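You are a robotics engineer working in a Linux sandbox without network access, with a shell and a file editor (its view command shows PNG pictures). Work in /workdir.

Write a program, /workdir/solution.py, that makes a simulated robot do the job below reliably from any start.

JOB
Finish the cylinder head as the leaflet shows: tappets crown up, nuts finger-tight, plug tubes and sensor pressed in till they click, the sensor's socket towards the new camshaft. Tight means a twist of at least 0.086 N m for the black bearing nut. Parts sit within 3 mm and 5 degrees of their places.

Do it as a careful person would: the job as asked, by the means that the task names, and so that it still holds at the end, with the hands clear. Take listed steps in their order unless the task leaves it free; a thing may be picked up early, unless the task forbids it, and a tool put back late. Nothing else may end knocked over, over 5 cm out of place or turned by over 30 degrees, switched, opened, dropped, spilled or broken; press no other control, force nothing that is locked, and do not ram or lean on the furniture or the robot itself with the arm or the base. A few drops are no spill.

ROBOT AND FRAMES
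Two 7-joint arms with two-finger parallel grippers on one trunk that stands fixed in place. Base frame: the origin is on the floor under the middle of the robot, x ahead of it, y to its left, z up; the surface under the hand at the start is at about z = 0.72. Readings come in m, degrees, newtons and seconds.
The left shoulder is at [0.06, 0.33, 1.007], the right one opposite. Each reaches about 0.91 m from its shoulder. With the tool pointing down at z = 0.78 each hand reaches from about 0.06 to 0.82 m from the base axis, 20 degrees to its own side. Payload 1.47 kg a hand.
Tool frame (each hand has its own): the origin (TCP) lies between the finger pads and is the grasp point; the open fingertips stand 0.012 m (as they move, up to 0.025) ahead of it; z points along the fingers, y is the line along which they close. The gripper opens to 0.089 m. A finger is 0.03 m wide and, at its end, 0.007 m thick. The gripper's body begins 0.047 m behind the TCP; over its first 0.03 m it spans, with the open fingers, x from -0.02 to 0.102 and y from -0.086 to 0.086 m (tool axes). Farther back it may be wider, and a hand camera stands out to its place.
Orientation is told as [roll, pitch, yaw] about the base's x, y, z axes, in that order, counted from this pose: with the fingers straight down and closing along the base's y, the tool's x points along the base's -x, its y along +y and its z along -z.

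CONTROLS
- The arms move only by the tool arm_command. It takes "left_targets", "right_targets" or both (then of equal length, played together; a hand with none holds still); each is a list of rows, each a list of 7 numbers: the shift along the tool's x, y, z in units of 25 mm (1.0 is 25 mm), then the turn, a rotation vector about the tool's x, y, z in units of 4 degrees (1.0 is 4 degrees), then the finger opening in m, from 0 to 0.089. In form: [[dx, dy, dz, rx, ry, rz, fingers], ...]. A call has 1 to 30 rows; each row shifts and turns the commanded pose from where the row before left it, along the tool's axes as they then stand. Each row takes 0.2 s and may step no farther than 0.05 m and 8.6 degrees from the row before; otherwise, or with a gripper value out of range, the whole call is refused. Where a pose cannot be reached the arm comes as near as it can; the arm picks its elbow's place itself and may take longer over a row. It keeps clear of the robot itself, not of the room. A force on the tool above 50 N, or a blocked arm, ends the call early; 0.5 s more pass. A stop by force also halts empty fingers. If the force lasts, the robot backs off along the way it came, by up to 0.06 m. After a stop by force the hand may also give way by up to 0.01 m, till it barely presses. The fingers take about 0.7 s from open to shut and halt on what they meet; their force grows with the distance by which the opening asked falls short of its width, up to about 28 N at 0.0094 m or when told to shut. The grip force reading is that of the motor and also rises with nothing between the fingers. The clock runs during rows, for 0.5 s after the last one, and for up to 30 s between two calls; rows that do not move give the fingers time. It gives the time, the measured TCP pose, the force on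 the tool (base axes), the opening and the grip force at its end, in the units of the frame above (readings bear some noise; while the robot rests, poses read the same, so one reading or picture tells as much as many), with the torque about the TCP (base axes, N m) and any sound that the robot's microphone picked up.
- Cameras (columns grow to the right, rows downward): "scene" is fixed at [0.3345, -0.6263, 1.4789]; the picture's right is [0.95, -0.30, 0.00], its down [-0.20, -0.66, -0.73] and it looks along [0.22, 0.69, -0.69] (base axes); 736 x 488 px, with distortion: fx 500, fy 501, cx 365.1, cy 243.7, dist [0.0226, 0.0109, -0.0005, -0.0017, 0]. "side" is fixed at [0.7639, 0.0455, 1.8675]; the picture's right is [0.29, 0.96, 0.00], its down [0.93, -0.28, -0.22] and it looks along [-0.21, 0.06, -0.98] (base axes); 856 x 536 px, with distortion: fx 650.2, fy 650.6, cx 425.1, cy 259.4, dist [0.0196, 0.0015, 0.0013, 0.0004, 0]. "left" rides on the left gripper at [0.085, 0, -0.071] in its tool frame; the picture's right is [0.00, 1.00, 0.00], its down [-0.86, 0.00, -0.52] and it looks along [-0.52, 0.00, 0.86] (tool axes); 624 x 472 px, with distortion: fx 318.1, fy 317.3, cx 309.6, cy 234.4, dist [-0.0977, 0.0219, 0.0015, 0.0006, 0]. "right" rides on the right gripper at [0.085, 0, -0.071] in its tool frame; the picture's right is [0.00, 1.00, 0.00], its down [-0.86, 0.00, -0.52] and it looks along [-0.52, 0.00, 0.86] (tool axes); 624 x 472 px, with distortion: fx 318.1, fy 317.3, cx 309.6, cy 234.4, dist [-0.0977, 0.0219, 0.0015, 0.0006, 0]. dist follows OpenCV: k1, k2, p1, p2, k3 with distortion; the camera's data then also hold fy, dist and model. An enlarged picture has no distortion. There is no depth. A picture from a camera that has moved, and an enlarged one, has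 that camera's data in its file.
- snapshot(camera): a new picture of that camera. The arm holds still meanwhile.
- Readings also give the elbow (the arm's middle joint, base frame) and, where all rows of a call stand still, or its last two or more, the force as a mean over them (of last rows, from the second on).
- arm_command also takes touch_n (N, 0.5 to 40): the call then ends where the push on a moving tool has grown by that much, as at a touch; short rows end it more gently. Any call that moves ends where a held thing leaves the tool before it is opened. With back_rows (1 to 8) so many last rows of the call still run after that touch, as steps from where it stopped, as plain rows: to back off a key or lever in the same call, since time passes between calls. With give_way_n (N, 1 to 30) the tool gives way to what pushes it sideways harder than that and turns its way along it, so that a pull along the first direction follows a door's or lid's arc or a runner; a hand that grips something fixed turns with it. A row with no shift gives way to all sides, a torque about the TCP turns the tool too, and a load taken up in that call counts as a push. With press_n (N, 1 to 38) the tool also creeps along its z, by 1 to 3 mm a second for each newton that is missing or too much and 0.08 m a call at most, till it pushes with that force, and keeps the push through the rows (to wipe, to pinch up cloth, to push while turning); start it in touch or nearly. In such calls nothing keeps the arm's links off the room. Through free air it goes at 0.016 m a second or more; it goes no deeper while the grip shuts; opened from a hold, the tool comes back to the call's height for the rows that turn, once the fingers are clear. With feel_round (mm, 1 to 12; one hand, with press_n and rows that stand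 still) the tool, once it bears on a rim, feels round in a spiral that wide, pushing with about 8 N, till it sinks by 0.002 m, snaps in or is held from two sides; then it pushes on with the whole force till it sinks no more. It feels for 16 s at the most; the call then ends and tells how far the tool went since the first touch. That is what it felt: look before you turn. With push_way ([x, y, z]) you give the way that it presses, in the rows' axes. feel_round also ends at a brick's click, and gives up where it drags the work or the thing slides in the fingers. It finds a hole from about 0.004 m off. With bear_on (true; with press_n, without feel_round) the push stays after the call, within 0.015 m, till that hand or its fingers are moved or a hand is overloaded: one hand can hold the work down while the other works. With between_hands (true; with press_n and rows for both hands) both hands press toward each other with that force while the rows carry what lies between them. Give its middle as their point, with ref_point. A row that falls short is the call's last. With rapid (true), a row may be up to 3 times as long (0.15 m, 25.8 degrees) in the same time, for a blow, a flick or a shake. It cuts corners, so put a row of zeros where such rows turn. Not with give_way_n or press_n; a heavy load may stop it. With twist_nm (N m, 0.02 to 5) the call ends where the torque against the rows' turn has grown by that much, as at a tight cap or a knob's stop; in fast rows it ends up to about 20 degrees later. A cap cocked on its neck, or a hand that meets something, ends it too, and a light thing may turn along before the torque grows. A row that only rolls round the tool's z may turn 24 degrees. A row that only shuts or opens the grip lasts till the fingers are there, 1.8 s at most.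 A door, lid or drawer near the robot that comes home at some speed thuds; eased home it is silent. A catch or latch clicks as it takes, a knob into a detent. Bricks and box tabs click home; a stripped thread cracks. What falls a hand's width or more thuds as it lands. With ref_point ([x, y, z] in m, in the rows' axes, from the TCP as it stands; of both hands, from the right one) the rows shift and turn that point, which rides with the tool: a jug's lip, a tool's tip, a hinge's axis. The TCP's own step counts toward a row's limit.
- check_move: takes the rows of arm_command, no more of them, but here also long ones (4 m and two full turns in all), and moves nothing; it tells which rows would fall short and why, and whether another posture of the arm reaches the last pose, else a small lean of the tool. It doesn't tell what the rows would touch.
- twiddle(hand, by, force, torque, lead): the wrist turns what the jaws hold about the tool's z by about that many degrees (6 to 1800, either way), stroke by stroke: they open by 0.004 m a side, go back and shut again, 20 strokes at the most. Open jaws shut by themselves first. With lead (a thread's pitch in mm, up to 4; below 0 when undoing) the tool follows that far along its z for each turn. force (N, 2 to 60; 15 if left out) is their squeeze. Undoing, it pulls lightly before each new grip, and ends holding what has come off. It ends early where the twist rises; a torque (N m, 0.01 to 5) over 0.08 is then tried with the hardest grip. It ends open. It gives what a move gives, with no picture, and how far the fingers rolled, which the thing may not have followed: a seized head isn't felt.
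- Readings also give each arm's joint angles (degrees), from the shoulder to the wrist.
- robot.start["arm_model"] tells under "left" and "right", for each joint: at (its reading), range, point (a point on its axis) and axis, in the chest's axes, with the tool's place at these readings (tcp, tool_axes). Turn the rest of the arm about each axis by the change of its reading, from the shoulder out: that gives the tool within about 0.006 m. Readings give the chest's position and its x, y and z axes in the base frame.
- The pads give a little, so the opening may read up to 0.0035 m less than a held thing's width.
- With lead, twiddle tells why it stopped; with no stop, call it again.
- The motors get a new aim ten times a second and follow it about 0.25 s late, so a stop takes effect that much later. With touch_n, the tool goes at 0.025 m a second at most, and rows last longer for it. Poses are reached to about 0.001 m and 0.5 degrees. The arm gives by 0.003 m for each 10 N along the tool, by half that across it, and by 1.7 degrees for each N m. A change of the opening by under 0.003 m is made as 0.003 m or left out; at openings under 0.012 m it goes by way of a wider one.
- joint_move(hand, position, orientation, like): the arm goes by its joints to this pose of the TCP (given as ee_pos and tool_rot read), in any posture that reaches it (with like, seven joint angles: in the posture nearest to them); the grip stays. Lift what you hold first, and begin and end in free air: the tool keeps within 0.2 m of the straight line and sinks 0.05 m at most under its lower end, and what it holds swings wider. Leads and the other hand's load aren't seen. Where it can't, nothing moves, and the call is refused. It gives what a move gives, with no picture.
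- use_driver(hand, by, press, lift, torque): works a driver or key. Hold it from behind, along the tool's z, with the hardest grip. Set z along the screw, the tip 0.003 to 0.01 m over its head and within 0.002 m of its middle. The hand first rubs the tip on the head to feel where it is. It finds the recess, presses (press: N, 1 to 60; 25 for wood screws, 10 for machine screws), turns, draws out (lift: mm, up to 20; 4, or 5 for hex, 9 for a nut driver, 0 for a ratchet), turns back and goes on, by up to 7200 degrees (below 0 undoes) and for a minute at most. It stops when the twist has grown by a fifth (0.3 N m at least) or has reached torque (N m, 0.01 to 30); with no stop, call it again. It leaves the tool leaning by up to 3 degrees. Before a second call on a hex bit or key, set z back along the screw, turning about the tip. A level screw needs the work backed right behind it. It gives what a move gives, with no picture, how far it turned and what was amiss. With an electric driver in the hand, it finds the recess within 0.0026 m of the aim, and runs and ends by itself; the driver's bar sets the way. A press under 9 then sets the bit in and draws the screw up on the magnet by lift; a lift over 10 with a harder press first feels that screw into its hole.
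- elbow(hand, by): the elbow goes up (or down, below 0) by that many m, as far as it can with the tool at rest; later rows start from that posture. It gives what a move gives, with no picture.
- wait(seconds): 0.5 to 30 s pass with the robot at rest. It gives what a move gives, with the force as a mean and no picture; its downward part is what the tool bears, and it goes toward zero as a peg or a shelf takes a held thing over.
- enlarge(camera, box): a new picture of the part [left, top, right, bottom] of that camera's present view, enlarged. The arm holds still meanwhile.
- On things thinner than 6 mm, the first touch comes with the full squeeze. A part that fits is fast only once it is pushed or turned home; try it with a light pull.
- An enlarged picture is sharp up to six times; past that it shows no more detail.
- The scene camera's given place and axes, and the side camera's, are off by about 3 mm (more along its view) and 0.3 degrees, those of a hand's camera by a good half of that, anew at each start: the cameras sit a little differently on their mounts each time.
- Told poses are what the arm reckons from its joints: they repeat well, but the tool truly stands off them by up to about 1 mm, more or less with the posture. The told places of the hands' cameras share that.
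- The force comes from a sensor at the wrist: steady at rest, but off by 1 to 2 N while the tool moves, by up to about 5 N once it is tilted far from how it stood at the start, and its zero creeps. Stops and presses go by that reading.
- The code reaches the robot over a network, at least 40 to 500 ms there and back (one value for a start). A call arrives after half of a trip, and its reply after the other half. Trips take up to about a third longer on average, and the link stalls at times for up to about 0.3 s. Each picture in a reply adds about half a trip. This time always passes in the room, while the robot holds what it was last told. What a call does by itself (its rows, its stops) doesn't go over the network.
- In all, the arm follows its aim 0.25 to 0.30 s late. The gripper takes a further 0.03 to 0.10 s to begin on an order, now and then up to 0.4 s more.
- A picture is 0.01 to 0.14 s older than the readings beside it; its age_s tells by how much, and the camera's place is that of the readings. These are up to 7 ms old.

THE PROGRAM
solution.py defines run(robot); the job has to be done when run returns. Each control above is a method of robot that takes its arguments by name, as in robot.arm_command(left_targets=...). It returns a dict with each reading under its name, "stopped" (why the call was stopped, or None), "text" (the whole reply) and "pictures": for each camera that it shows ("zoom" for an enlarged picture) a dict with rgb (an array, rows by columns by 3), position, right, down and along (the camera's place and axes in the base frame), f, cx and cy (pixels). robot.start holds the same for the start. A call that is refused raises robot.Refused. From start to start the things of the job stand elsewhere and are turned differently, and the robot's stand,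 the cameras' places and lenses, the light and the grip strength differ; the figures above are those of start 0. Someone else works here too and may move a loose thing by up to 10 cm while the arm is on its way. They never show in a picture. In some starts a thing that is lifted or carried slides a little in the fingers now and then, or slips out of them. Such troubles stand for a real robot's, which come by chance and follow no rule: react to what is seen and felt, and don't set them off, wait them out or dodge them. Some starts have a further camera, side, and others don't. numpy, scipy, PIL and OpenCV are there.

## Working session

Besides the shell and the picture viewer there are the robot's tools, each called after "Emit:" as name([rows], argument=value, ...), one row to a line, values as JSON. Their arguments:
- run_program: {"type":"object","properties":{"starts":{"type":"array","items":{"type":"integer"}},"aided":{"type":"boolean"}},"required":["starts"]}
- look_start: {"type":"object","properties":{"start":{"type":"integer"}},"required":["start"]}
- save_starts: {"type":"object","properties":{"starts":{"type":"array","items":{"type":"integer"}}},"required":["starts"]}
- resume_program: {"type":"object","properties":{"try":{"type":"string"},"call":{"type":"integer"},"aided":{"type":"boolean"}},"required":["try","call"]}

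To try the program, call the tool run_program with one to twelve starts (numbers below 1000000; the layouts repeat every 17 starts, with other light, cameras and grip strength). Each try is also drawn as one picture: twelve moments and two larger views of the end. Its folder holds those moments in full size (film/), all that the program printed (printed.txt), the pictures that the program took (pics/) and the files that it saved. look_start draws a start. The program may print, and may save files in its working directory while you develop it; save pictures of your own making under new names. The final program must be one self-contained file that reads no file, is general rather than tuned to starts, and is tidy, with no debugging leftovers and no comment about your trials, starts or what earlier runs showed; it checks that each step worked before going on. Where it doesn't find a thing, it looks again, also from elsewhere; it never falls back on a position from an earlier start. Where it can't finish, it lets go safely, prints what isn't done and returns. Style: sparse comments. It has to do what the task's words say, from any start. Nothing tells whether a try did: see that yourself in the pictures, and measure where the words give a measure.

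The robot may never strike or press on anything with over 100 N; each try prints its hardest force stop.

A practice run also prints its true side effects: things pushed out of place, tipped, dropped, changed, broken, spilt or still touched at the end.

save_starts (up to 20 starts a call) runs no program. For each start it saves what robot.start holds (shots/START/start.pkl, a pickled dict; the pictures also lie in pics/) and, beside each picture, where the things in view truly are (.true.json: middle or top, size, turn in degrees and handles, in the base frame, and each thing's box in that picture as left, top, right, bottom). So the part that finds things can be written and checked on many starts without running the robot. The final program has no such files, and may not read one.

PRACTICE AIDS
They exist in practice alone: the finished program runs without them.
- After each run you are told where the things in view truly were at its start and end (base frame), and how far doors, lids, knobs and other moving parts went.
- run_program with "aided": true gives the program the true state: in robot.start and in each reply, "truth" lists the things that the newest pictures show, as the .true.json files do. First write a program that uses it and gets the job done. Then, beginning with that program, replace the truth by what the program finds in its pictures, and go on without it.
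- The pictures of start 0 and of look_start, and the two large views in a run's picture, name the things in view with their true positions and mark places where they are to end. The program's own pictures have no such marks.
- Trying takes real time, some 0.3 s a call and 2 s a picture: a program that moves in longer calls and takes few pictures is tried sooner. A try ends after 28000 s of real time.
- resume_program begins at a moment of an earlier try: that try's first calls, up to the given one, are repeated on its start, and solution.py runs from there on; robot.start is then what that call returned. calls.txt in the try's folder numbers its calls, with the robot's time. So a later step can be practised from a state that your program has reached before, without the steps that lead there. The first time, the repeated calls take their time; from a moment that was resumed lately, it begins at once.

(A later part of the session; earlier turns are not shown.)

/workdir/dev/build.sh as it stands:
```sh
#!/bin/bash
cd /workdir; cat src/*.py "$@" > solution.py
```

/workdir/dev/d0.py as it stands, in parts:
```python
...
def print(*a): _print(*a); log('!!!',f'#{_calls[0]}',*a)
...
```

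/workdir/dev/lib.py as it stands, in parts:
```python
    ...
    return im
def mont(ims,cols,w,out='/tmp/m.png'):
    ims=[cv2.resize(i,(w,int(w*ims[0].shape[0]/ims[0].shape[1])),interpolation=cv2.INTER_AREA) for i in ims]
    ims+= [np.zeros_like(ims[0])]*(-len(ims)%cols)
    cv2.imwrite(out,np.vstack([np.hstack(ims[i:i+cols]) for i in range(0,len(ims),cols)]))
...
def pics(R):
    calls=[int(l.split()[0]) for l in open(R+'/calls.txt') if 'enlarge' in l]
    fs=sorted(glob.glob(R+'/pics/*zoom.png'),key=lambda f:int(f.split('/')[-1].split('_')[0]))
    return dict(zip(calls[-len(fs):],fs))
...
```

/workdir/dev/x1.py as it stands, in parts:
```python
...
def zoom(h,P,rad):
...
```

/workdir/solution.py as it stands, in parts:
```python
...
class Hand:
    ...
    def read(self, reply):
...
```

```bash
cd /workdir && cat src/40_cell.py
```

```text
# ---------------------------------------------------------------- the workplace

HEAD_SOLIDS = ([brick((-110.5, 89.5), (-150, 150), (0, DECK - 0.5)), brick((-105, 89.5), (-171, 171), (0, 5))]
               + [post(6.5, 5, 10.5, x, y, 12) for x in (-95, 79) for y in (-161, 161)]
               + [brick(INLET + vec(*xs), (y - 8, y + 8), (DECK, top))
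                  for y in SADDLES for xs, top in (((-30, -12), 95), ((-12, 12), 83), ((12, 30), 95))]
               + [brick((24, 84), (y - 8, y + 8), (DECK, 116)) for y in SADDLES]
               + [post(4, 95, 128.6, *at, 12) for at in STUDS] + [post(8, 116, 127, *at, 12) for at in EXHAUST_STUDS])
EXHAUST_CAM = [lying(post(*size, 54, 95, 16))
               for size in ((12, -140, 160), (27, 157, 166), *[(20, y - 6, y + 6) for _, y in BORES])]
HEAD_EDGES = [np.array([(a, -y, z), (b, -y, z), (b, y, z), (a, y, z), (a, -y, z)])
              for a, b, y, z in ((-110, 89.5, 150, DECK), (-106, 89.5, 150, DECK), (-105, 89.5, 171, 5))]
HEAD_SHAPE = Shape(HEAD_SOLIDS + EXHAUST_CAM,
                   DECK_SHAPE.rims + [(rim, Z) for rim in HEAD_EDGES + [ring(14.8, DECK, *at) for at in BORES]], 100)
LEAFLET_SLOPE = 59.7
LEAFLET_SHAPE = Shape([brick((-2, 305), (-213, 213), (-12, 2))], spacing=500)
NEAR_EDGE, FAR_EDGE, SIDE_EDGE = -0.265, 0.435, 0.65
ALL_YAWS = np.arange(0, 360, 20)
COUNT = {CAMSHAFT: 1, SENSOR: 1, BLOCK: 1, TUBE: 3, TAPPET: 6, CAP: 3, NUT: 6}
SURE = {CAMSHAFT: 0.28, SENSOR: 0.33, BLOCK: 0.42, TUBE: 0.33, TAPPET: 0.45, CAP: 0.42, NUT: 0.4}


class Thing:
    def __init__(self, kind, pose, fitted=False):
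        self.kind, self.pose, self.fitted = kind, pose, fitted

    @property
    def middle(self):
        return self.pose @ self.kind.middle

    def overlaps(self, bodies, share=0.3):
        balls = self.kind.balls[[0, -1]] if self.kind is CAP else self.kind.balls  # a cap's arch may straddle a shaft
        return clearance(placed(balls * [1, 1, 1, share], self.pose)[None], bodies)[0] < 0

    def bodies(self):
        return [(roller if self.kind is CAMSHAFT else body)(corners / MM, self.pose) for corners in self.kind.shape.solids]


class Cell:
    """What is known about the bench, and the ways of looking at it."""

    def __init__(self, robot):
        self.robot = robot
        self.left, self.right = self.hands = Hand(robot, "left"), Hand(robot, "right")
        self.head = Pose([0.6, 0, BENCH])
        self.head_for = {}
        self.things, self.screens, self.bumps, self.mistaken = [], [], [], {}
        self.doubt, self.dice = 0, np.random.default_rng(0)
        self.fixed = [body(brick((-200, 170), (-500, 500), (0, 730)))]
        self.unknown = [body(brick((250, 1200), (-900, 900), (600, 900))), body(brick((750, 1200), (-900, 900), (600, 1020)))]

    def obstacles(self, without=(), floor=True):
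        bench = [body(brick((-900, 900), (-900, 900), (-100, 0)), self.head)] * floor
        return self.fixed + self.unknown + bench + [b for t in self.things if t not in without for b in t.bodies()]

    def parking(self, hand):
        middle = self.head_for.get(self.right, Pose([0, -0.1, 0])).p[1]
        return Pose([0.33, max(0.36, middle + 0.45), 1.13] if hand is self.left else [0.27, -0.56, 1.13], tool_axes(180))

    def other(self, hand):
        return self.right if hand is self.left else self.left

    def parked_arm(self, hand):
        pose = self.parking(hand)
        return hand.bodies(pose, hand.chain.solve(pose[None])[0][0])

    def travel(self, hand, goal):
        if norm(hand.aim.p - goal.p) < 0.0005 and angle_between(hand.aim.R, goal.R) < 0.2:
            return True
        other = self.other(hand)
        bodies = self.obstacles([hand.held]) + other.bodies(other.pose, other.q)
        if rows := hand.held and plan_carry(hand, goal, bodies):
            done = hand.glide(rows)
        elif route := plan_route(hand, goal, bodies):
            rise, legs, fall = route
            done = hand.follow(rise) and all(map(hand.cross, legs)) and hand.follow(fall)
        else:
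            return False
        if not done or norm(hand.pose.p - goal.p) > 0.01:
            raise Trouble(f"the {hand.side} arm was stopped on its way")
        return True

    def go(self, hand, pose):
        """Takes the hand to the pose, after the other one has made room."""
        other = self.other(hand)
        if not self.travel(other, self.parking(other)):
            raise Trouble(f"no clear way for the {other.side} arm")
        if not (self.travel(hand, pose) or self.travel(hand, self.parking(hand)) and self.travel(hand, pose)):
            raise Trouble(f"no clear way for the {hand.side} arm")

    def vantage(self, hand, target, offset, yaws=ALL_YAWS):
        """The tool pose for a look at the target from as near the offset as the arm can, and its cost."""
        pulls, turns = [a.ravel() for a in np.meshgrid(np.arange(0, 0.4, 0.02), yaws)]
        eyes = target + offset + pulls[:, None] * unit((hand.chain.shoulder - target) * [1, 1, 0])
        R = aligning(tool_axes(turns) @ SIGHT, unit(target - eyes)) @ tool_axes(turns)
        poses = Pose(eyes - R @ LENS.p, R)
        q, slack = hand.chain.solve(poses)
        room = clearance(hand.balls(poses, q), self.obstacles([hand.held]) + self.parked_arm(self.other(hand)))
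        hidden = HEAD_SHAPE.hides(self.head.inv @ eyes, self.head.inv @ (target + 0.001 * Z)) if self.screens else 0
        costs = 20 * pulls + 0.1 * np.abs(q[:, 6] - hand.q[6]) + 5 * hidden + 100 * ((slack < 4) | (room < 0.03))
        return poses[costs.argmin()], costs.min()

    def nearest_hands(self, target):
        return sorted(self.hands, key=lambda hand: norm(hand.chain.shoulder - target) + 0.1 * norm(hand.pose.p - target))

    def look(self, target, offset, points, hands=None, yaws=ALL_YAWS):
        """A list with one picture of the points, or with none if no camera gets there."""
        for hand, turns in itertools.product(hands or self.nearest_hands(target), (yaws, ALL_YAWS)):
            pose, cost = self.vantage(hand, target, offset, turns)
            if cost < 50:
                try:
                    self.go(hand, pose)
                    return [enlarged(hand, points, self.screens)]
                except Trouble as trouble:
                    print(f"Looking from elsewhere: {trouble}.")
        return []

    def find_head(self):
        for hand in (self.right, self.left):
            hand.swing(self.parking(hand))
        for x, y in ((0.57, 0), (0.6, 0.2), (0.6, -0.2), (0.45, 0)):
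            target = vec(x, y, DECK_LEVEL)
            views = self.look(target, 0.46 * Z, around(target, 0.26), self.hands[::1 if y > 0 else -1])
            poses = search(views, DECK_SHAPE, rest(0), np.arange(-30, 31, 1.5), target - 0.3, target + 0.3,
                           DECK_LEVEL + 0.002, 1.5 * MM, most=5)
            fits = [refine(views, DECK_SHAPE, pose) for pose in poses]
            self.head, quality = max(fits, key=lambda fit: fit[1], default=(self.head, 0))
            if quality > 0.6:
                break
        else:
            raise Trouble("the cylinder head was not found")
        self.unknown = [body(brick((-270, 440), (-650, 650), (0, 66)), self.head),
                        body(brick((160, 440), (-650, 650), (0, 160)), self.head),
                        body(brick((240, 440), (-650, 650), (0, 290)), self.head)]
        for hand in (self.right, self.left):
            self.calibrate(hand)
        self.head = self.head_for[self.right].towards(self.head_for[self.left], 0.5)
        self.head.p[2] = BENCH
        walls = [brick((-900, 900), (SIDE_EDGE / MM, 900), (0, 1500)), brick((FAR_EDGE / MM, 900), (-900, 900), (0, 1500))]
        self.fixed += [body(corners, self.head) for corners in HEAD_SOLIDS + walls]
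        self.fixed += [roller(corners, self.head) for corners in EXHAUST_CAM]
        self.screens.append((HEAD_SHAPE, self.head))

    def calibrate(self, hand):
        """Finds how the camera sits on the hand, and its colour cast, from views of the grey deck from all sides."""
        target, views = self.head @ vec(-0.002, 0.04, DECK * MM), []
        corners = self.head @ (np.array([(x, y, DECK) for x in (-42, 38) for y in (-97, 142)]) * MM)
        for yaw, height in ((270, 0.24), (180, 0.33), (90, 0.24), (180, 0.22), (30, 0.27), (330, 0.27)):
            if self.vantage(hand, target, height * Z, yaw + vec(0, -15, 15))[1] < 50:
                views += self.look(target, height * Z, corners, [hand], yaw + vec(0, -15, 15))
        for view in views:
            view.screens.append((HEAD_SHAPE, self.head))
        mount, place = freedoms((1.5,) * 3, (0.2,) * 3), freedoms((3, 3, 0.3), (0, 0, 0.5))

        def model(x, view):
            told = view.told.moved(STRAY * x[10:].reshape(-1, 3)[views.index(view)])
            return self.head.varied(x[6:10] @ place), told @ Pose().varied(x[:6] @ mount)
        x, quality = adjust(views, DECK_SHAPE, model, 10 + 3 * len(views), 0.003)
        if quality < 0.5:
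            raise Trouble(f"the {hand.side} camera does not show the deck clearly")
        hand.mount, self.head_for[hand] = x[:6] @ mount, self.head.varied(x[6:10] @ place)
        bare = self.head @ (np.array([(x, y, DECK) for x in (-25, -15, 15) for y in range(-60, 101, 10)]) * MM)
        grey = np.median(np.vstack([view.colours(bare) for view in views]), axis=0)
        hand.gains = grey.mean() / grey

    def find_furniture(self, views, low, high):
        """The leaflet and the wooden rests."""
        plan = Plan(views, low, high, BENCH, 2 * MM)
        paper = plan.where(lambda c: c[..., 0] + 5 > 0.86 * (c[..., 2] + 5))
        paper *= plan.grid[..., 0] > self.head.p[0] + 0.105
        inside = np.array([(x, y, 0) for x in (3, 9, 20) for y in range(-205, 206, 10)]) * MM
        outside = np.array([(-x, y, 0) for x in (3, 9) for y in range(-205, 206, 20)]
                           + [(5, s * y, 0) for s in (-1, 1) for y in range(216, 250, 3)]) * MM
        yaws = np.arange(-30, 31)
        scores = (plan.gather(itertools.repeat(paper), inside @ rot(Z, yaw).T)
                  - plan.gather(itertools.repeat(paper), outside @ rot(Z, yaw).T) for yaw in yaws)
        for at, k in plan.peaks(scores, 0.45, 0.1)[:1]:
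            board = Pose(at, rot(Z, yaws[k]) @ rot(Y, -LEAFLET_SLOPE))
            self.fixed += [body(LEAFLET_SHAPE.solids[0] / MM, board),
                           body(brick((0, 170), (-213, 213), (0, 15)), Pose(at, rot(Z, yaws[k])))]
            self.screens.append((LEAFLET_SHAPE, board))
            self.unknown = []
        for view in views:
            view.screens += self.screens[1:]
        plan = Plan(views, low, high, BENCH + 0.012, 2 * MM)
        wood = cv2.morphologyEx(plan.where(is_wood), cv2.MORPH_OPEN, np.ones((2, 2)))
        count, labels = cv2.connectedComponents(cv2.dilate(wood, np.ones((19, 19))).astype(np.uint8))
        for label in range(1, count):
            points = plan.grid[(labels == label) & (wood > 0)][:, :2].astype(np.float32)
            (x, y), sides, yaw = cv2.minAreaRect(points)
            if 0.1 < max(sides) < 0.3 and 0.03 < min(sides) < 0.13:
                frame = Pose([x, y, BENCH], rot(Z, yaw + 90 * (sides[0] > sides[1])))
                w, n = min(sides) / 2 / MM + 1, max(sides) / 2 / MM + 1
                self.fixed += [body(brick((-w, w), *sizes), frame) for sizes in
                               (((-n, n), (0, 12)), ((-n, 24 - n), (0, 34)), ((n - 24, n), (0, 34)))]

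    def loose(self, kind):
        return [thing for thing in self.things if thing.kind is kind and not thing.fitted]

    def missing(self, kind):
        return COUNT[kind] - sum(thing.kind is kind for thing in self.things)

    def confirm(self, views):
        """Forgets the loose things that the pictures should show and do not."""
        for thing in [thing for thing in self.things if not thing.fitted and thing.pose.p[2] < BENCH + 0.068]:
            corners = around(thing.middle, 0.6 * thing.kind.radius)
            clear = [view for view in views if view.shows(corners).all()
                     and Edges(view, thing.kind.shape, thing.pose, MM).share > 0.7]
            if clear and max(refine([view], thing.kind.shape, thing.pose)[1] for view in clear) < 0.55 * SURE[thing.kind]:
                self.things.remove(thing)

    def rivals(self, kind, without=None):
        """The bodies of the known things, but for the small ones on which a part of this kind may have come to lie."""
        return [b for other in self.things for b in other.bodies()
                if other is not without and (other.fitted or other.kind.radius > 0.7 * min(kind.radius, 0.035))]

    def is_free(self, thing, propped=False):
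        """Whether a loose part can be there at all; if propped, it may lie on something low."""
        kind, at = thing.kind, self.head.inv @ thing.middle
        up = (at[2] < DECK * MM) * (0.008 + 0.025 * propped if kind in (TUBE, SENSOR) else 0.012 * propped)
        buried = kind is not CAMSHAFT and Thing(kind, thing.pose.moved((up + 0.004) * Z)).overlaps(self.fixed)
        taken = Thing(kind, thing.pose.moved(up * propped * Z)).overlaps(self.rivals(kind, thing))
        return at[0] > NEAR_EDGE - 0.005 and abs(at[1]) < SIDE_EDGE and at[2] > 0.002 and not (buried or taken)

    def close_views(self, thing, hands=None):
        """Pictures of a part from above and from two sides."""
        at, far = thing.middle, 0.21 + 0.9 * thing.kind.radius
        corners, hands = around(at, thing.kind.radius + 0.015), hands or self.nearest_hands(at)
        views = self.look(at, far * Z, corners, hands)
        offsets = rot(Z, heading(thing.pose.R[:, 2]) + np.arange(0, 360, 30)) @ rot(Y, 40) @ (far * Z)
        costs = np.array([self.vantage(hands[0], at, offset)[1] for offset in offsets])
        costs += 1.5 * np.abs(np.sin(np.radians(np.arange(0, 360, 30))))
        for _ in range(2):
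            best = offsets[costs.argmin()]
            views += self.look(at, best, corners, hands)
            costs += 20 * np.maximum(0, 0.3 + unit(offsets[:, :2]) @ unit(best[:2]))
        for view in views:
            view.screens = view.screens[:1] + self.screens_for(thing)
        return views

    def examine(self, thing):
        """Makes out how a part lies. False if it is not there."""
        kind, views, at = thing.kind, self.close_views(thing), thing.middle
        if not views:
            return False
        size, starts = kind.radius + 0.015, [thing.pose]
        for lie in kind.lies:
            lie = lie.moved(DECK * MM * Z * (at[2] > DECK_LEVEL))
            starts += [pose for _, pose in spot(views[:1], kind, lie, at - size, at + size, 2)]
        starts = [pose for start in starts for pose in start @ kind.doubts]

        def fitted(poses, free, eased=False):
            fits = [refine(views, kind.shape, pose, free, 0.004, eased=eased) for pose in poses]
            return [(quality - 0.04 * (free is TUMBLE), pose) for pose, quality in fits if kind.looks_right(views, pose)]

        def ranked(fits):
            return sorted(fits, key=lambda fit: -fit[0])
        level = ranked(fitted(starts, SLIDE))
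        if not (fits := ranked(level + fitted(starts, TUMBLE))):
            return False
        for _ in range(2):
            if fits[0][0] < 0.55 or kind is CAMSHAFT:
                others = [pose for _, best in fits[:1 if kind is CAMSHAFT else 3] for pose in kind.askew(best, views[0].pose.p)]
                fits = ranked(fits + fitted(others, TUMBLE))
        strict, best = fits[0]
        level = [pose for _, pose in level[:1] if norm(pose @ kind.middle - best @ kind.middle) < 0.004]
        quality, thing.pose = ranked(fits + fitted(level, SLIDE, True) + fitted([best], TUMBLE, True))[0]
        if kind is TAPPET:
            thing.pose = right_way_round(views, thing.pose)
        return max(strict, quality - 0.17) > SURE[kind] + 0.1 * (thing.middle[2] > PERCH_LEVEL)

    def recognise(self, views, low, high, closely=True, floors=(0, DECK)):
        """Looks for the missing things in the pictures, kind by kind: as they usually lie, or closely and in every way."""
        self.confirm(views)
        for view in views:
            view.screens += [(thing.kind.shape, thing.pose) for thing in self.things]
        for kind in filter(self.missing, COUNT if views else ()):
            lies = kind.lies[:None if closely else 1 + (kind in (SENSOR, CAMSHAFT))]
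            fits = [fit for lie in lies if 0 in floors for fit in spot(views, kind, lie, low, high)]
            deck = np.maximum(low, self.head.p - [0.13, 0.18, 0]), np.minimum(high, self.head.p + [0.11, 0.18, 0])
            if closely and np.all((deck[1] - deck[0])[:2] > 2 * kind.radius):
                lies = kind.rests + [rest(0, (Y, tilt)) for tilt in (25, 50) if 0 not in floors]
                fits += [fit for lie, floor in itertools.product(lies, filter(None, floors))
                         for fit in spot(views, kind, lie.moved(floor * MM * Z), *deck, 20)]
            larger = self.rivals(kind) + self.fixed * (kind is NUT and not closely)
            fits = [(quality - 0.17 * Thing(kind, pose).overlaps(larger, 1.1), Thing(kind, pose)) for quality, pose in fits]
            doubted = self.mistaken.setdefault(kind, [])
            most = len(doubted) + 3
            for quality, thing in sorted(fits, key=lambda fit: -fit[0]):
                at, propped = thing.middle, bool(closely and kind.grasps and quality > SURE[kind] + 0.08)
                if self.missing(kind) and quality > SURE[kind] * (0.85 if closely else 1) and self.is_free(thing, propped) \
                        and len(doubted) < most and all(norm(at - other) > 0.008 for other in doubted):
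                    if not closely and kind is not CAMSHAFT or self.examine(thing) and self.is_free(thing):
                        self.things.append(thing)
                        for view in views:
                            view.screens.append((kind.shape, thing.pose))
                    else:
                        doubted.append(at)

    def survey(self, offset=0.0):
        """Looks over the whole bench."""
        views, first = [], not self.things
        for x, y in ((-0.12, 0.37), (0.17, 0.37), (0.17, 0), (0.17, -0.37), (-0.12, -0.37), (-0.12, 0)):
            target = self.head @ vec(x - offset, y + offset, 0.01)
            corners = target + np.array([(a, b, 0) for a in (-0.16, 0.16) for b in (-0.21, 0.21)])
            views += self.look(target, 0.49 * Z, corners, yaws=vec(180, 170, 190, 0, 10, 350))
        low, high = self.head.p + [NEAR_EDGE - 0.015, -0.6, 0], self.head.p + [0.36, 0.6, 0]
        if first:
            self.find_furniture(views, low, high)
        self.recognise(views, low, high, closely=not first)

    def take_stock(self):
        for offset in (0.0, 0.06, -0.05):
            if any(map(self.missing, COUNT)):
                self.survey(offset)

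    def rescan(self, point, radius, floors=(0, DECK)):
        """Looks afresh round a point."""
        target = vec(*point[:2], BENCH + 0.01)
        if np.all(np.abs(self.head.inv @ target)[:2] < [0.115, 0.15]):
            target[2] = DECK_LEVEL + 0.01
        views = self.look(target, min(0.2 + radius, 0.45) * Z, around(target, radius))
        self.recognise(views, target - radius, target + radius, floors=floors)

    def find_again(self, thing):
        """Looks for a thing round its last known place, then farther and farther away."""
        self.things, self.mistaken = [other for other in self.things if other is not thing], {}
        for radius in (0.05, 0.14):
            if self.missing(thing.kind):
                self.rescan(thing.middle, radius + thing.kind.radius)
        if self.missing(thing.kind):
            self.survey()
        for y in sorted((-0.1, 0, 0.1), key=lambda y: norm(self.head @ (y * Y) - thing.middle)):
            if self.missing(thing.kind):
                self.rescan(self.head @ vec(-0.01, y, 0), 0.11, (DECK, 93, 116))

    def screens_for(self, *without):
        return self.screens + [(t.kind.shape, t.pose) for t in self.things if t not in without]
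```

```bash
cd /workdir && dev/build.sh && python3 -c "import ast;ast.parse(open('solution.py').read())" && grep -nE "open\(|pickle|truth|imwrite|np\.save|np\.load" solution.py | head; wc -l solution.py; cp solution.py dev/final_1800.py; cp -r src dev/src_1800
```

```text
1954 solution.py
```

Emit:
run_program(starts=[101,102,103,104,105,106])

```text
start 101: the program ran to its end; ended at 2547 s after 1012 calls; force stops 0; side effects: none; picture: runs/042_start101/film.png
truly, at the start (base frame, m): bucket tappet middle [0.613, 0.346, 0.732], turned -109.0 degrees; bucket tappet middle [0.268, 0.147, 0.732], turned 61.0 degrees; bucket tappet middle [0.394, 0.264, 0.732], turned -36.0 degrees; bucket tappet middle [0.645, 0.263, 0.732], turned -77.0 degrees; bucket tappet middle [0.71, 0.436, 0.732], turned 75.0 degrees; bucket tappet middle [0.573, 0.441, 0.732], turned -158.0 degrees; inlet camshaft middle [0.327, 0.061, 0.75], turned -90.0 degrees; bearing cap middle [0.627, -0.292, 0.73], turned -59.0 degrees; bearing cap middle [0.658, -0.143, 0.73], turned -33.0 degrees; bearing cap middle [0.579, -0.36, 0.73], turned -178.0 degrees; black bearing nut middle [0.37, -0.327, 0.725], turned -69.0 degrees; black bearing nut middle [0.324, -0.384, 0.725], turned -179.0 degrees; plug tube middle [0.314, 0.385, 0.733], turned -98.0 degrees; black bearing nut middle [0.486, -0.393, 0.725], turned -112.0 degrees; black bearing nut middle [0.477, -0.347, 0.725], turned -160.0 degrees; plug tube middle [0.408, 0.347, 0.733], turned 56.0 degrees
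truly, at the end (base frame, m): bucket tappet middle [0.448, 0.071, 0.788], turned -120.0 degrees; bucket tappet middle [0.448, -0.057, 0.788], turned -176.0 degrees; bucket tappet middle [0.448, -0.01, 0.788], turned 22.0 degrees; bucket tappet middle [0.448, 0.025, 0.788], turned -61.0 degrees; bucket tappet middle [0.448, 0.153, 0.788], turned 26.0 degrees; bucket tappet middle [0.448, 0.107, 0.788], turned -166.0 degrees; inlet camshaft middle [0.448, 0.061, 0.815], turned -90.0 degrees; bearing cap middle [0.448, 0.049, 0.826], turned 90.0 degrees; bearing cap middle [0.448, -0.033, 0.826], turned 90.0 degrees; bearing cap middle [0.448, 0.131, 0.826], turned -90.0 degrees; black bearing nut middle [0.469, 0.048, 0.841], turned 14.0 degrees; black bearing nut middle [0.469, 0.13, 0.841], turned -105.0 degrees; plug tube middle [0.515, 0.13, 0.808], turned -18.0 degrees; black bearing nut middle [0.427, 0.048, 0.841], turned 77.0 degrees; black bearing nut middle [0.469, -0.034, 0.841], turned 15.0 degrees; plug tube middle [0.515, 0.048, 0.808], turned 105.0 degrees
Trying again: a tappet slipped out of the fingers.
Trying again: the fingers did not close well on the tappet.
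Trying again: a nut slipped out of the fingers.
Trying again: a plug tube slipped out of the fingers.

start 102: the program ran to its end; ended at 2638 s after 1095 calls; force stops 0; side effects: none; picture: runs/042_start102/film.png
truly, at the start (base frame, m): bucket tappet middle [0.551, 0.371, 0.732], turned -92.0 degrees; bucket tappet middle [0.365, 0.243, 0.732], turned 175.0 degrees; bucket tappet middle [0.746, 0.244, 0.732], turned 95.0 degrees; bucket tappet middle [0.394, 0.46, 0.732], turned 145.0 degrees; bucket tappet middle [0.499, 0.54, 0.732], turned -16.0 degrees; bucket tappet middle [0.627, 0.373, 0.732], turned -67.0 degrees; inlet camshaft middle [0.427, 0.161, 0.75], turned -90.0 degrees; bearing cap middle [0.539, -0.276, 0.73], turned 63.0 degrees; bearing cap middle [0.635, -0.236, 0.73], turned -14.0 degrees; bearing cap middle [0.391, -0.237, 0.73], turned -176.0 degrees; black bearing nut middle [0.394, -0.154, 0.725], turned 113.0 degrees; black bearing nut middle [0.757, 0.013, 0.725], turned -6.0 degrees; plug tube middle [0.74, 0.352, 0.733], turned 116.0 degrees; black bearing nut middle [0.577, -0.104, 0.725], turned 177.0 degrees; black bearing nut middle [0.724, -0.077, 0.725], turned -116.0 degrees; plug tube middle [0.851, 0.461, 0.733], turned -117.0 degrees
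truly, at the end (base frame, m): bucket tappet middle [0.549, 0.207, 0.788], turned 90.0 degrees; bucket tappet middle [0.548, 0.043, 0.788], turned -67.0 degrees; bucket tappet middle [0.548, 0.089, 0.788], turned -138.0 degrees; bucket tappet middle [0.548, 0.125, 0.788], turned 136.0 degrees; bucket tappet middle [0.548, 0.252, 0.788], turned -43.0 degrees; bucket tappet middle [0.548, 0.171, 0.788], turned 101.0 degrees; inlet camshaft middle [0.548, 0.16, 0.815], turned -90.0 degrees; bearing cap middle [0.548, 0.149, 0.826], turned 90.0 degrees; bearing cap middle [0.548, 0.067, 0.826], turned 90.0 degrees; bearing cap middle [0.548, 0.229, 0.826], turned 90.0 degrees; black bearing nut middle [0.527, 0.148, 0.841], turned -106.0 degrees; black bearing nut middle [0.569, 0.23, 0.841], turned 76.0 degrees; plug tube middle [0.615, 0.066, 0.808], turned 128.0 degrees; black bearing nut middle [0.527, 0.066, 0.841], turned -45.0 degrees; black bearing nut middle [0.569, 0.066, 0.841], turned -106.0 degrees; plug tube middle [0.615, 0.148, 0.808], turned 106.0 degrees
Trying again: the fingers did not close well on the tappet.

start 103: the program ran to its end; ended at 3239 s after 1216 calls; force stops 0; side effects: none; picture: runs/042_start103/film.png
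truly, at the start (base frame, m): bucket tappet middle [0.472, 0.303, 0.732], turned 179.0 degrees; bucket tappet middle [0.87, 0.173, 0.732], turned -38.0 degrees; bucket tappet middle [0.519, 0.382, 0.732], turned -73.0 degrees; bucket tappet middle [0.553, 0.325, 0.732], turned 58.0 degrees; bucket tappet middle [0.458, 0.393, 0.732], turned 1.0 degrees; bucket tappet middle [0.789, 0.137, 0.732], turned 25.0 degrees; inlet camshaft middle [0.477, 0.111, 0.75], turned -90.0 degrees; bearing cap middle [0.763, -0.237, 0.73], turned 36.0 degrees; bearing cap middle [0.594, -0.405, 0.73], turned -124.0 degrees; bearing cap middle [0.75, -0.104, 0.73], turned 84.0 degrees; black bearing nut middle [0.543, -0.133, 0.725], turned -119.0 degrees; black bearing nut middle [0.471, -0.266, 0.725], turned -106.0 degrees; plug tube middle [0.807, 0.302, 0.733], turned -103.0 degrees; black bearing nut middle [0.509, -0.273, 0.725], turned 47.0 degrees; black bearing nut middle [0.639, -0.315, 0.725], turned 21.0 degrees; plug tube middle [0.659, 0.414, 0.733], turned -70.0 degrees
truly, at the end (base frame, m): bucket tappet middle [0.598, -0.007, 0.788], turned 11.0 degrees; bucket tappet middle [0.598, 0.157, 0.788], turned 141.0 degrees; bucket tappet middle [0.598, 0.075, 0.788], turned 98.0 degrees; bucket tappet middle [0.598, 0.039, 0.788], turned -120.0 degrees; bucket tappet middle [0.598, 0.121, 0.788], turned -8.0 degrees; bucket tappet middle [0.598, 0.203, 0.788], turned -92.0 degrees; inlet camshaft middle [0.598, 0.111, 0.815], turned -90.0 degrees; bearing cap middle [0.598, 0.098, 0.826], turned 90.0 degrees; bearing cap middle [0.598, 0.016, 0.826], turned -90.0 degrees; bearing cap middle [0.598, 0.18, 0.826], turned 90.0 degrees; black bearing nut middle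 [0.619, 0.016, 0.841], turned 15.0 degrees; black bearing nut middle [0.619, 0.098, 0.841], turned 14.0 degrees; plug tube middle [0.665, 0.016, 0.808], turned -172.0 degrees; black bearing nut middle [0.577, 0.18, 0.841], turned 75.0 degrees; black bearing nut middle [0.619, 0.18, 0.841], turned 75.0 degrees; plug tube middle [0.665, 0.18, 0.808], turned 105.0 degrees
Trying again: a tappet slipped out of the fingers.
Looking from elsewhere: the left arm was stopped on its way.
Trying again: a tappet slipped out of the fingers.
Trying again: a nut slipped out of the fingers.

start 104: the program ran to its end; ended at 2595 s after 978 calls; force stops 0; side effects: none; picture: runs/042_start104/film.png
truly, at the start (base frame, m): bucket tappet middle [0.596, 0.249, 0.732], turned -104.0 degrees; bucket tappet middle [0.461, 0.203, 0.732], turned -53.0 degrees; bucket tappet middle [0.563, 0.195, 0.732], turned 166.0 degrees; bucket tappet middle [0.619, 0.341, 0.732], turned -136.0 degrees; bucket tappet middle [0.804, 0.302, 0.732], turned -17.0 degrees; bucket tappet middle [0.477, 0.118, 0.732], turned 0.0 degrees; inlet camshaft middle [0.809, -0.03, 0.74], turned 88.0 degrees; bearing cap middle [0.636, -0.293, 0.73], turned -154.0 degrees; bearing cap middle [0.526, -0.338, 0.73], turned 101.0 degrees; bearing cap middle [0.719, -0.449, 0.73], turned -142.0 degrees; black bearing nut middle [0.567, -0.389, 0.725], turned -13.0 degrees; black bearing nut middle [0.478, -0.204, 0.725], turned -14.0 degrees; plug tube middle [0.433, 0.093, 0.733], turned 133.0 degrees; black bearing nut middle [0.493, -0.436, 0.725], turned -80.0 degrees; black bearing nut middle [0.75, -0.386, 0.725], turned 150.0 degrees; plug tube middle [0.773, 0.174, 0.733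], turned 54.0 degrees
truly, at the end (base frame, m): bucket tappet middle [0.598, -0.029, 0.788], turned -93.0 degrees; bucket tappet middle [0.598, -0.157, 0.788], turned 4.0 degrees; bucket tappet middle [0.599, -0.075, 0.788], turned 46.0 degrees; bucket tappet middle [0.598, 0.007, 0.788], turned -138.0 degrees; bucket tappet middle [0.598, 0.052, 0.788], turned -91.0 degrees; bucket tappet middle [0.598, -0.111, 0.788], turned 56.0 degrees; inlet camshaft middle [0.598, -0.039, 0.815], turned -90.0 degrees; bearing cap middle [0.598, -0.133, 0.826], turned -90.0 degrees; bearing cap middle [0.598, -0.052, 0.826], turned -90.0 degrees; bearing cap middle [0.598, 0.029, 0.826], turned -90.0 degrees; black bearing nut middle [0.577, -0.052, 0.841], turned 134.0 degrees; black bearing nut middle [0.577, -0.134, 0.841], turned 135.0 degrees; plug tube middle [0.665, 0.03, 0.808], turned 59.0 degrees; black bearing nut middle [0.577, 0.03, 0.841], turned 77.0 degrees; black bearing nut middle [0.619, -0.052, 0.841], turned -47.0 degrees; plug tube middle [0.665, -0.052, 0.808], turned 149.0 degrees

start 105: the program ran to its end; ended at 2717 s after 1052 calls; force stops 0; side effects: none; picture: runs/042_start105/film.png
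truly, at the start (base frame, m): bucket tappet middle [0.604, 0.324, 0.732], turned -109.0 degrees; bucket tappet middle [0.514, 0.571, 0.732], turned 118.0 degrees; bucket tappet middle [0.505, 0.411, 0.732], turned 59.0 degrees; bucket tappet middle [0.411, 0.35, 0.732], turned -45.0 degrees; bucket tappet middle [0.492, 0.499, 0.732], turned 167.0 degrees; bucket tappet middle [0.308, 0.383, 0.732], turned 32.0 degrees; inlet camshaft middle [0.327, 0.111, 0.75], turned -90.0 degrees; bearing cap middle [0.512, -0.3, 0.73], turned -174.0 degrees; bearing cap middle [0.563, -0.118, 0.73], turned -160.0 degrees; bearing cap middle [0.655, 0.034, 0.73], turned 50.0 degrees; black bearing nut middle [0.665, -0.273, 0.725], turned -51.0 degrees; black bearing nut middle [0.59, -0.236, 0.725], turned 136.0 degrees; plug tube middle [0.775, 0.389, 0.733], turned 154.0 degrees; black bearing nut middle [0.376, -0.12, 0.725], turned -102.0 degrees; black bearing nut middle [0.352, -0.157, 0.725], turned 87.0 degrees; plug tube middle [0.631, 0.413, 0.733], turned 128.0 degrees
truly, at the end (base frame, m): bucket tappet middle [0.448, 0.039, 0.788], turned 72.0 degrees; bucket tappet middle [0.448, 0.157, 0.788], turned 2.0 degrees; bucket tappet middle [0.448, 0.075, 0.788], turned -123.0 degrees; bucket tappet middle [0.448, -0.007, 0.788], turned 132.0 degrees; bucket tappet middle [0.448, 0.121, 0.788], turned 143.0 degrees; bucket tappet middle [0.448, 0.203, 0.788], turned -121.0 degrees; inlet camshaft middle [0.448, 0.111, 0.815], turned -90.0 degrees; bearing cap middle [0.448, 0.017, 0.826], turned -90.0 degrees; bearing cap middle [0.448, 0.18, 0.826], turned 90.0 degrees; bearing cap middle [0.448, 0.098, 0.826], turned 90.0 degrees; black bearing nut middle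 [0.469, 0.18, 0.841], turned 74.0 degrees; black bearing nut middle [0.427, 0.18, 0.841], turned -46.0 degrees; plug tube middle [0.515, 0.098, 0.808], turned 16.0 degrees; black bearing nut middle [0.427, 0.098, 0.841], turned 15.0 degrees; black bearing nut middle [0.469, 0.098, 0.841], turned -107.0 degrees; plug tube middle [0.515, 0.016, 0.808], turned 135.0 degrees
Trying again: a bearing cap slipped out of the fingers.
Trying again: a plug tube slipped out of the fingers.

start 106: the program ran to its end; ended at 2696 s after 1034 calls; force stops 0; side effects: none; picture: runs/042_start106/film.png
truly, at the start (base frame, m): bucket tappet middle [0.737, 0.459, 0.732], turned 120.0 degrees; bucket tappet middle [0.38, 0.311, 0.732], turned 113.0 degrees; bucket tappet middle [0.645, 0.238, 0.732], turned -57.0 degrees; bucket tappet middle [0.51, 0.395, 0.732], turned 86.0 degrees; bucket tappet middle [0.267, 0.197, 0.732], turned -18.0 degrees; bucket tappet middle [0.368, 0.447, 0.732], turned -71.0 degrees; inlet camshaft middle [0.327, 0.111, 0.75], turned -90.0 degrees; bearing cap middle [0.661, -0.066, 0.73], turned -103.0 degrees; bearing cap middle [0.66, -0.136, 0.73], turned -23.0 degrees; bearing cap middle [0.484, -0.14, 0.73], turned 34.0 degrees; black bearing nut middle [0.4, -0.39, 0.725], turned -38.0 degrees; black bearing nut middle [0.56, -0.11, 0.725], turned 69.0 degrees; plug tube middle [0.504, 0.5, 0.733], turned 15.0 degrees; black bearing nut middle [0.39, -0.161, 0.725], turned -57.0 degrees; black bearing nut middle [0.369, -0.246, 0.725], turned -126.0 degrees; plug tube middle [0.514, 0.325, 0.733], turned -116.0 degrees
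truly, at the end (base frame, m): bucket tappet middle [0.448, 0.203, 0.788], turned 105.0 degrees; bucket tappet middle [0.448, 0.075, 0.788], turned 167.0 degrees; bucket tappet middle [0.448, 0.039, 0.788], turned 60.0 degrees; bucket tappet middle [0.448, 0.121, 0.788], turned -130.0 degrees; bucket tappet middle [0.448, -0.007, 0.788], turned 101.0 degrees; bucket tappet middle [0.448, 0.157, 0.788], turned -87.0 degrees; inlet camshaft middle [0.448, 0.111, 0.815], turned -90.0 degrees; bearing cap middle [0.448, 0.18, 0.826], turned -90.0 degrees; bearing cap middle [0.448, 0.098, 0.826], turned 90.0 degrees; bearing cap middle [0.448, 0.017, 0.826], turned 90.0 degrees; black bearing nut middle [0.469, 0.18, 0.841], turned 134.0 degrees; black bearing nut middle [0.469, 0.016, 0.841], turned -165.0 degrees; plug tube middle [0.515, 0.016, 0.808], turned -75.0 degrees; black bearing nut middle [0.427, 0.098, 0.841], turned 77.0 degrees; black bearing nut middle [0.469, 0.098, 0.841], turned 60.0 degrees; plug tube middle [0.515, 0.18, 0.808], turned 165.0 degrees
Trying again: the fingers did not close well on the tappet.
```

```bash
cd /workdir; for s in 101 102 103 104 105 106; do ls runs/042_start$s/pics/*.png | tail -2; done; ls runs/042_start101 runs/042_start101/film; grep -n -i "stop\|block" runs/042_start103/calls.txt | head
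```

```text
runs/042_start101/pics/996_zoom.png
runs/042_start101/pics/999_zoom.png
runs/042_start102/pics/986_zoom.png
runs/042_start102/pics/990_zoom.png
runs/042_start103/pics/987_zoom.png
runs/042_start103/pics/991_zoom.png
runs/042_start104/pics/970_zoom.png
runs/042_start104/pics/987_zoom.png
runs/042_start105/pics/977_zoom.png
runs/042_start105/pics/991_zoom.png
runs/042_start106/pics/979_zoom.png
runs/042_start106/pics/994_zoom.png
runs/042_start101:
calls.txt
film
film.png
pics
printed.txt
solution.py

runs/042_start101/film:
00_0s.png
01_50s.png
02_115s.png
03_197s.png
04_319s.png
05_488s.png
06_766s.png
07_1062s.png
08_1349s.png
09_1624s.png
10_2102s.png
11_2547s.png
```

```bash
cd /workdir && cat > dev/ends.py <<'E'
import sys,glob,re,cv2,numpy as np,os
ims=[]
for d in sorted(glob.glob(f'/workdir/runs/{sys.argv[1]}_start*')):
    fs=sorted(glob.glob(d+'/pics/*zoom.png'),key=lambda f:int(re.match(r'\d+',os.path.basename(f))[0]))
    k=int(sys.argv[2]) if len(sys.argv)>2 else -1
    im=cv2.imread(fs[k]); print(fs[-3:],im.shape)
    im=cv2.resize(im,(640,int(640*im.shape[0]/im.shape[1])),interpolation=cv2.INTER_AREA)
    c=np.zeros((560,640,3),np.uint8); h=min(560,im.shape[0]); o=(im.shape[0]-h)//2; c[:h]=im[o:o+h]
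    cv2.putText(c,d.split('_')[-1],(5,22),0,0.8,(0,255,255),2); ims.append(c)
while len(ims)%3: ims.append(ims[0]*0)
cv2.imwrite('/tmp/m.png',np.vstack([np.hstack(ims[i:i+3]) for i in range(0,len(ims),3)]))
E
rm -f /tmp/m.png; python3 dev/ends.py 042 | cut -c1-250; head -3 runs/042_start103/calls.txt | cut -c1-200
```

```text
['/workdir/runs/042_start101/pics/1052_zoom.png', '/workdir/runs/042_start101/pics/1073_zoom.png', '/workdir/runs/042_start101/pics/1075_zoom.png'] (471, 624, 3)
['/workdir/runs/042_start102/pics/1137_zoom.png', '/workdir/runs/042_start102/pics/1156_zoom.png', '/workdir/runs/042_start102/pics/1158_zoom.png'] (471, 624, 3)
['/workdir/runs/042_start103/pics/1264_zoom.png', '/workdir/runs/042_start103/pics/1283_zoom.png', '/workdir/runs/042_start103/pics/1285_zoom.png'] (471, 624, 3)
['/workdir/runs/042_start104/pics/1020_zoom.png', '/workdir/runs/042_start104/pics/1039_zoom.png', '/workdir/runs/042_start104/pics/1041_zoom.png'] (471, 624, 3)
['/workdir/runs/042_start105/pics/1097_zoom.png', '/workdir/runs/042_start105/pics/1115_zoom.png', '/workdir/runs/042_start105/pics/1117_zoom.png'] (471, 624, 3)
['/workdir/runs/042_start106/pics/1075_zoom.png', '/workdir/runs/042_start106/pics/1096_zoom.png', '/workdir/runs/042_start106/pics/1098_zoom.png'] (471, 624, 3)
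1 3.0 s joint_move
2 7.1 s joint_move
3 9.7 s joint_move
```

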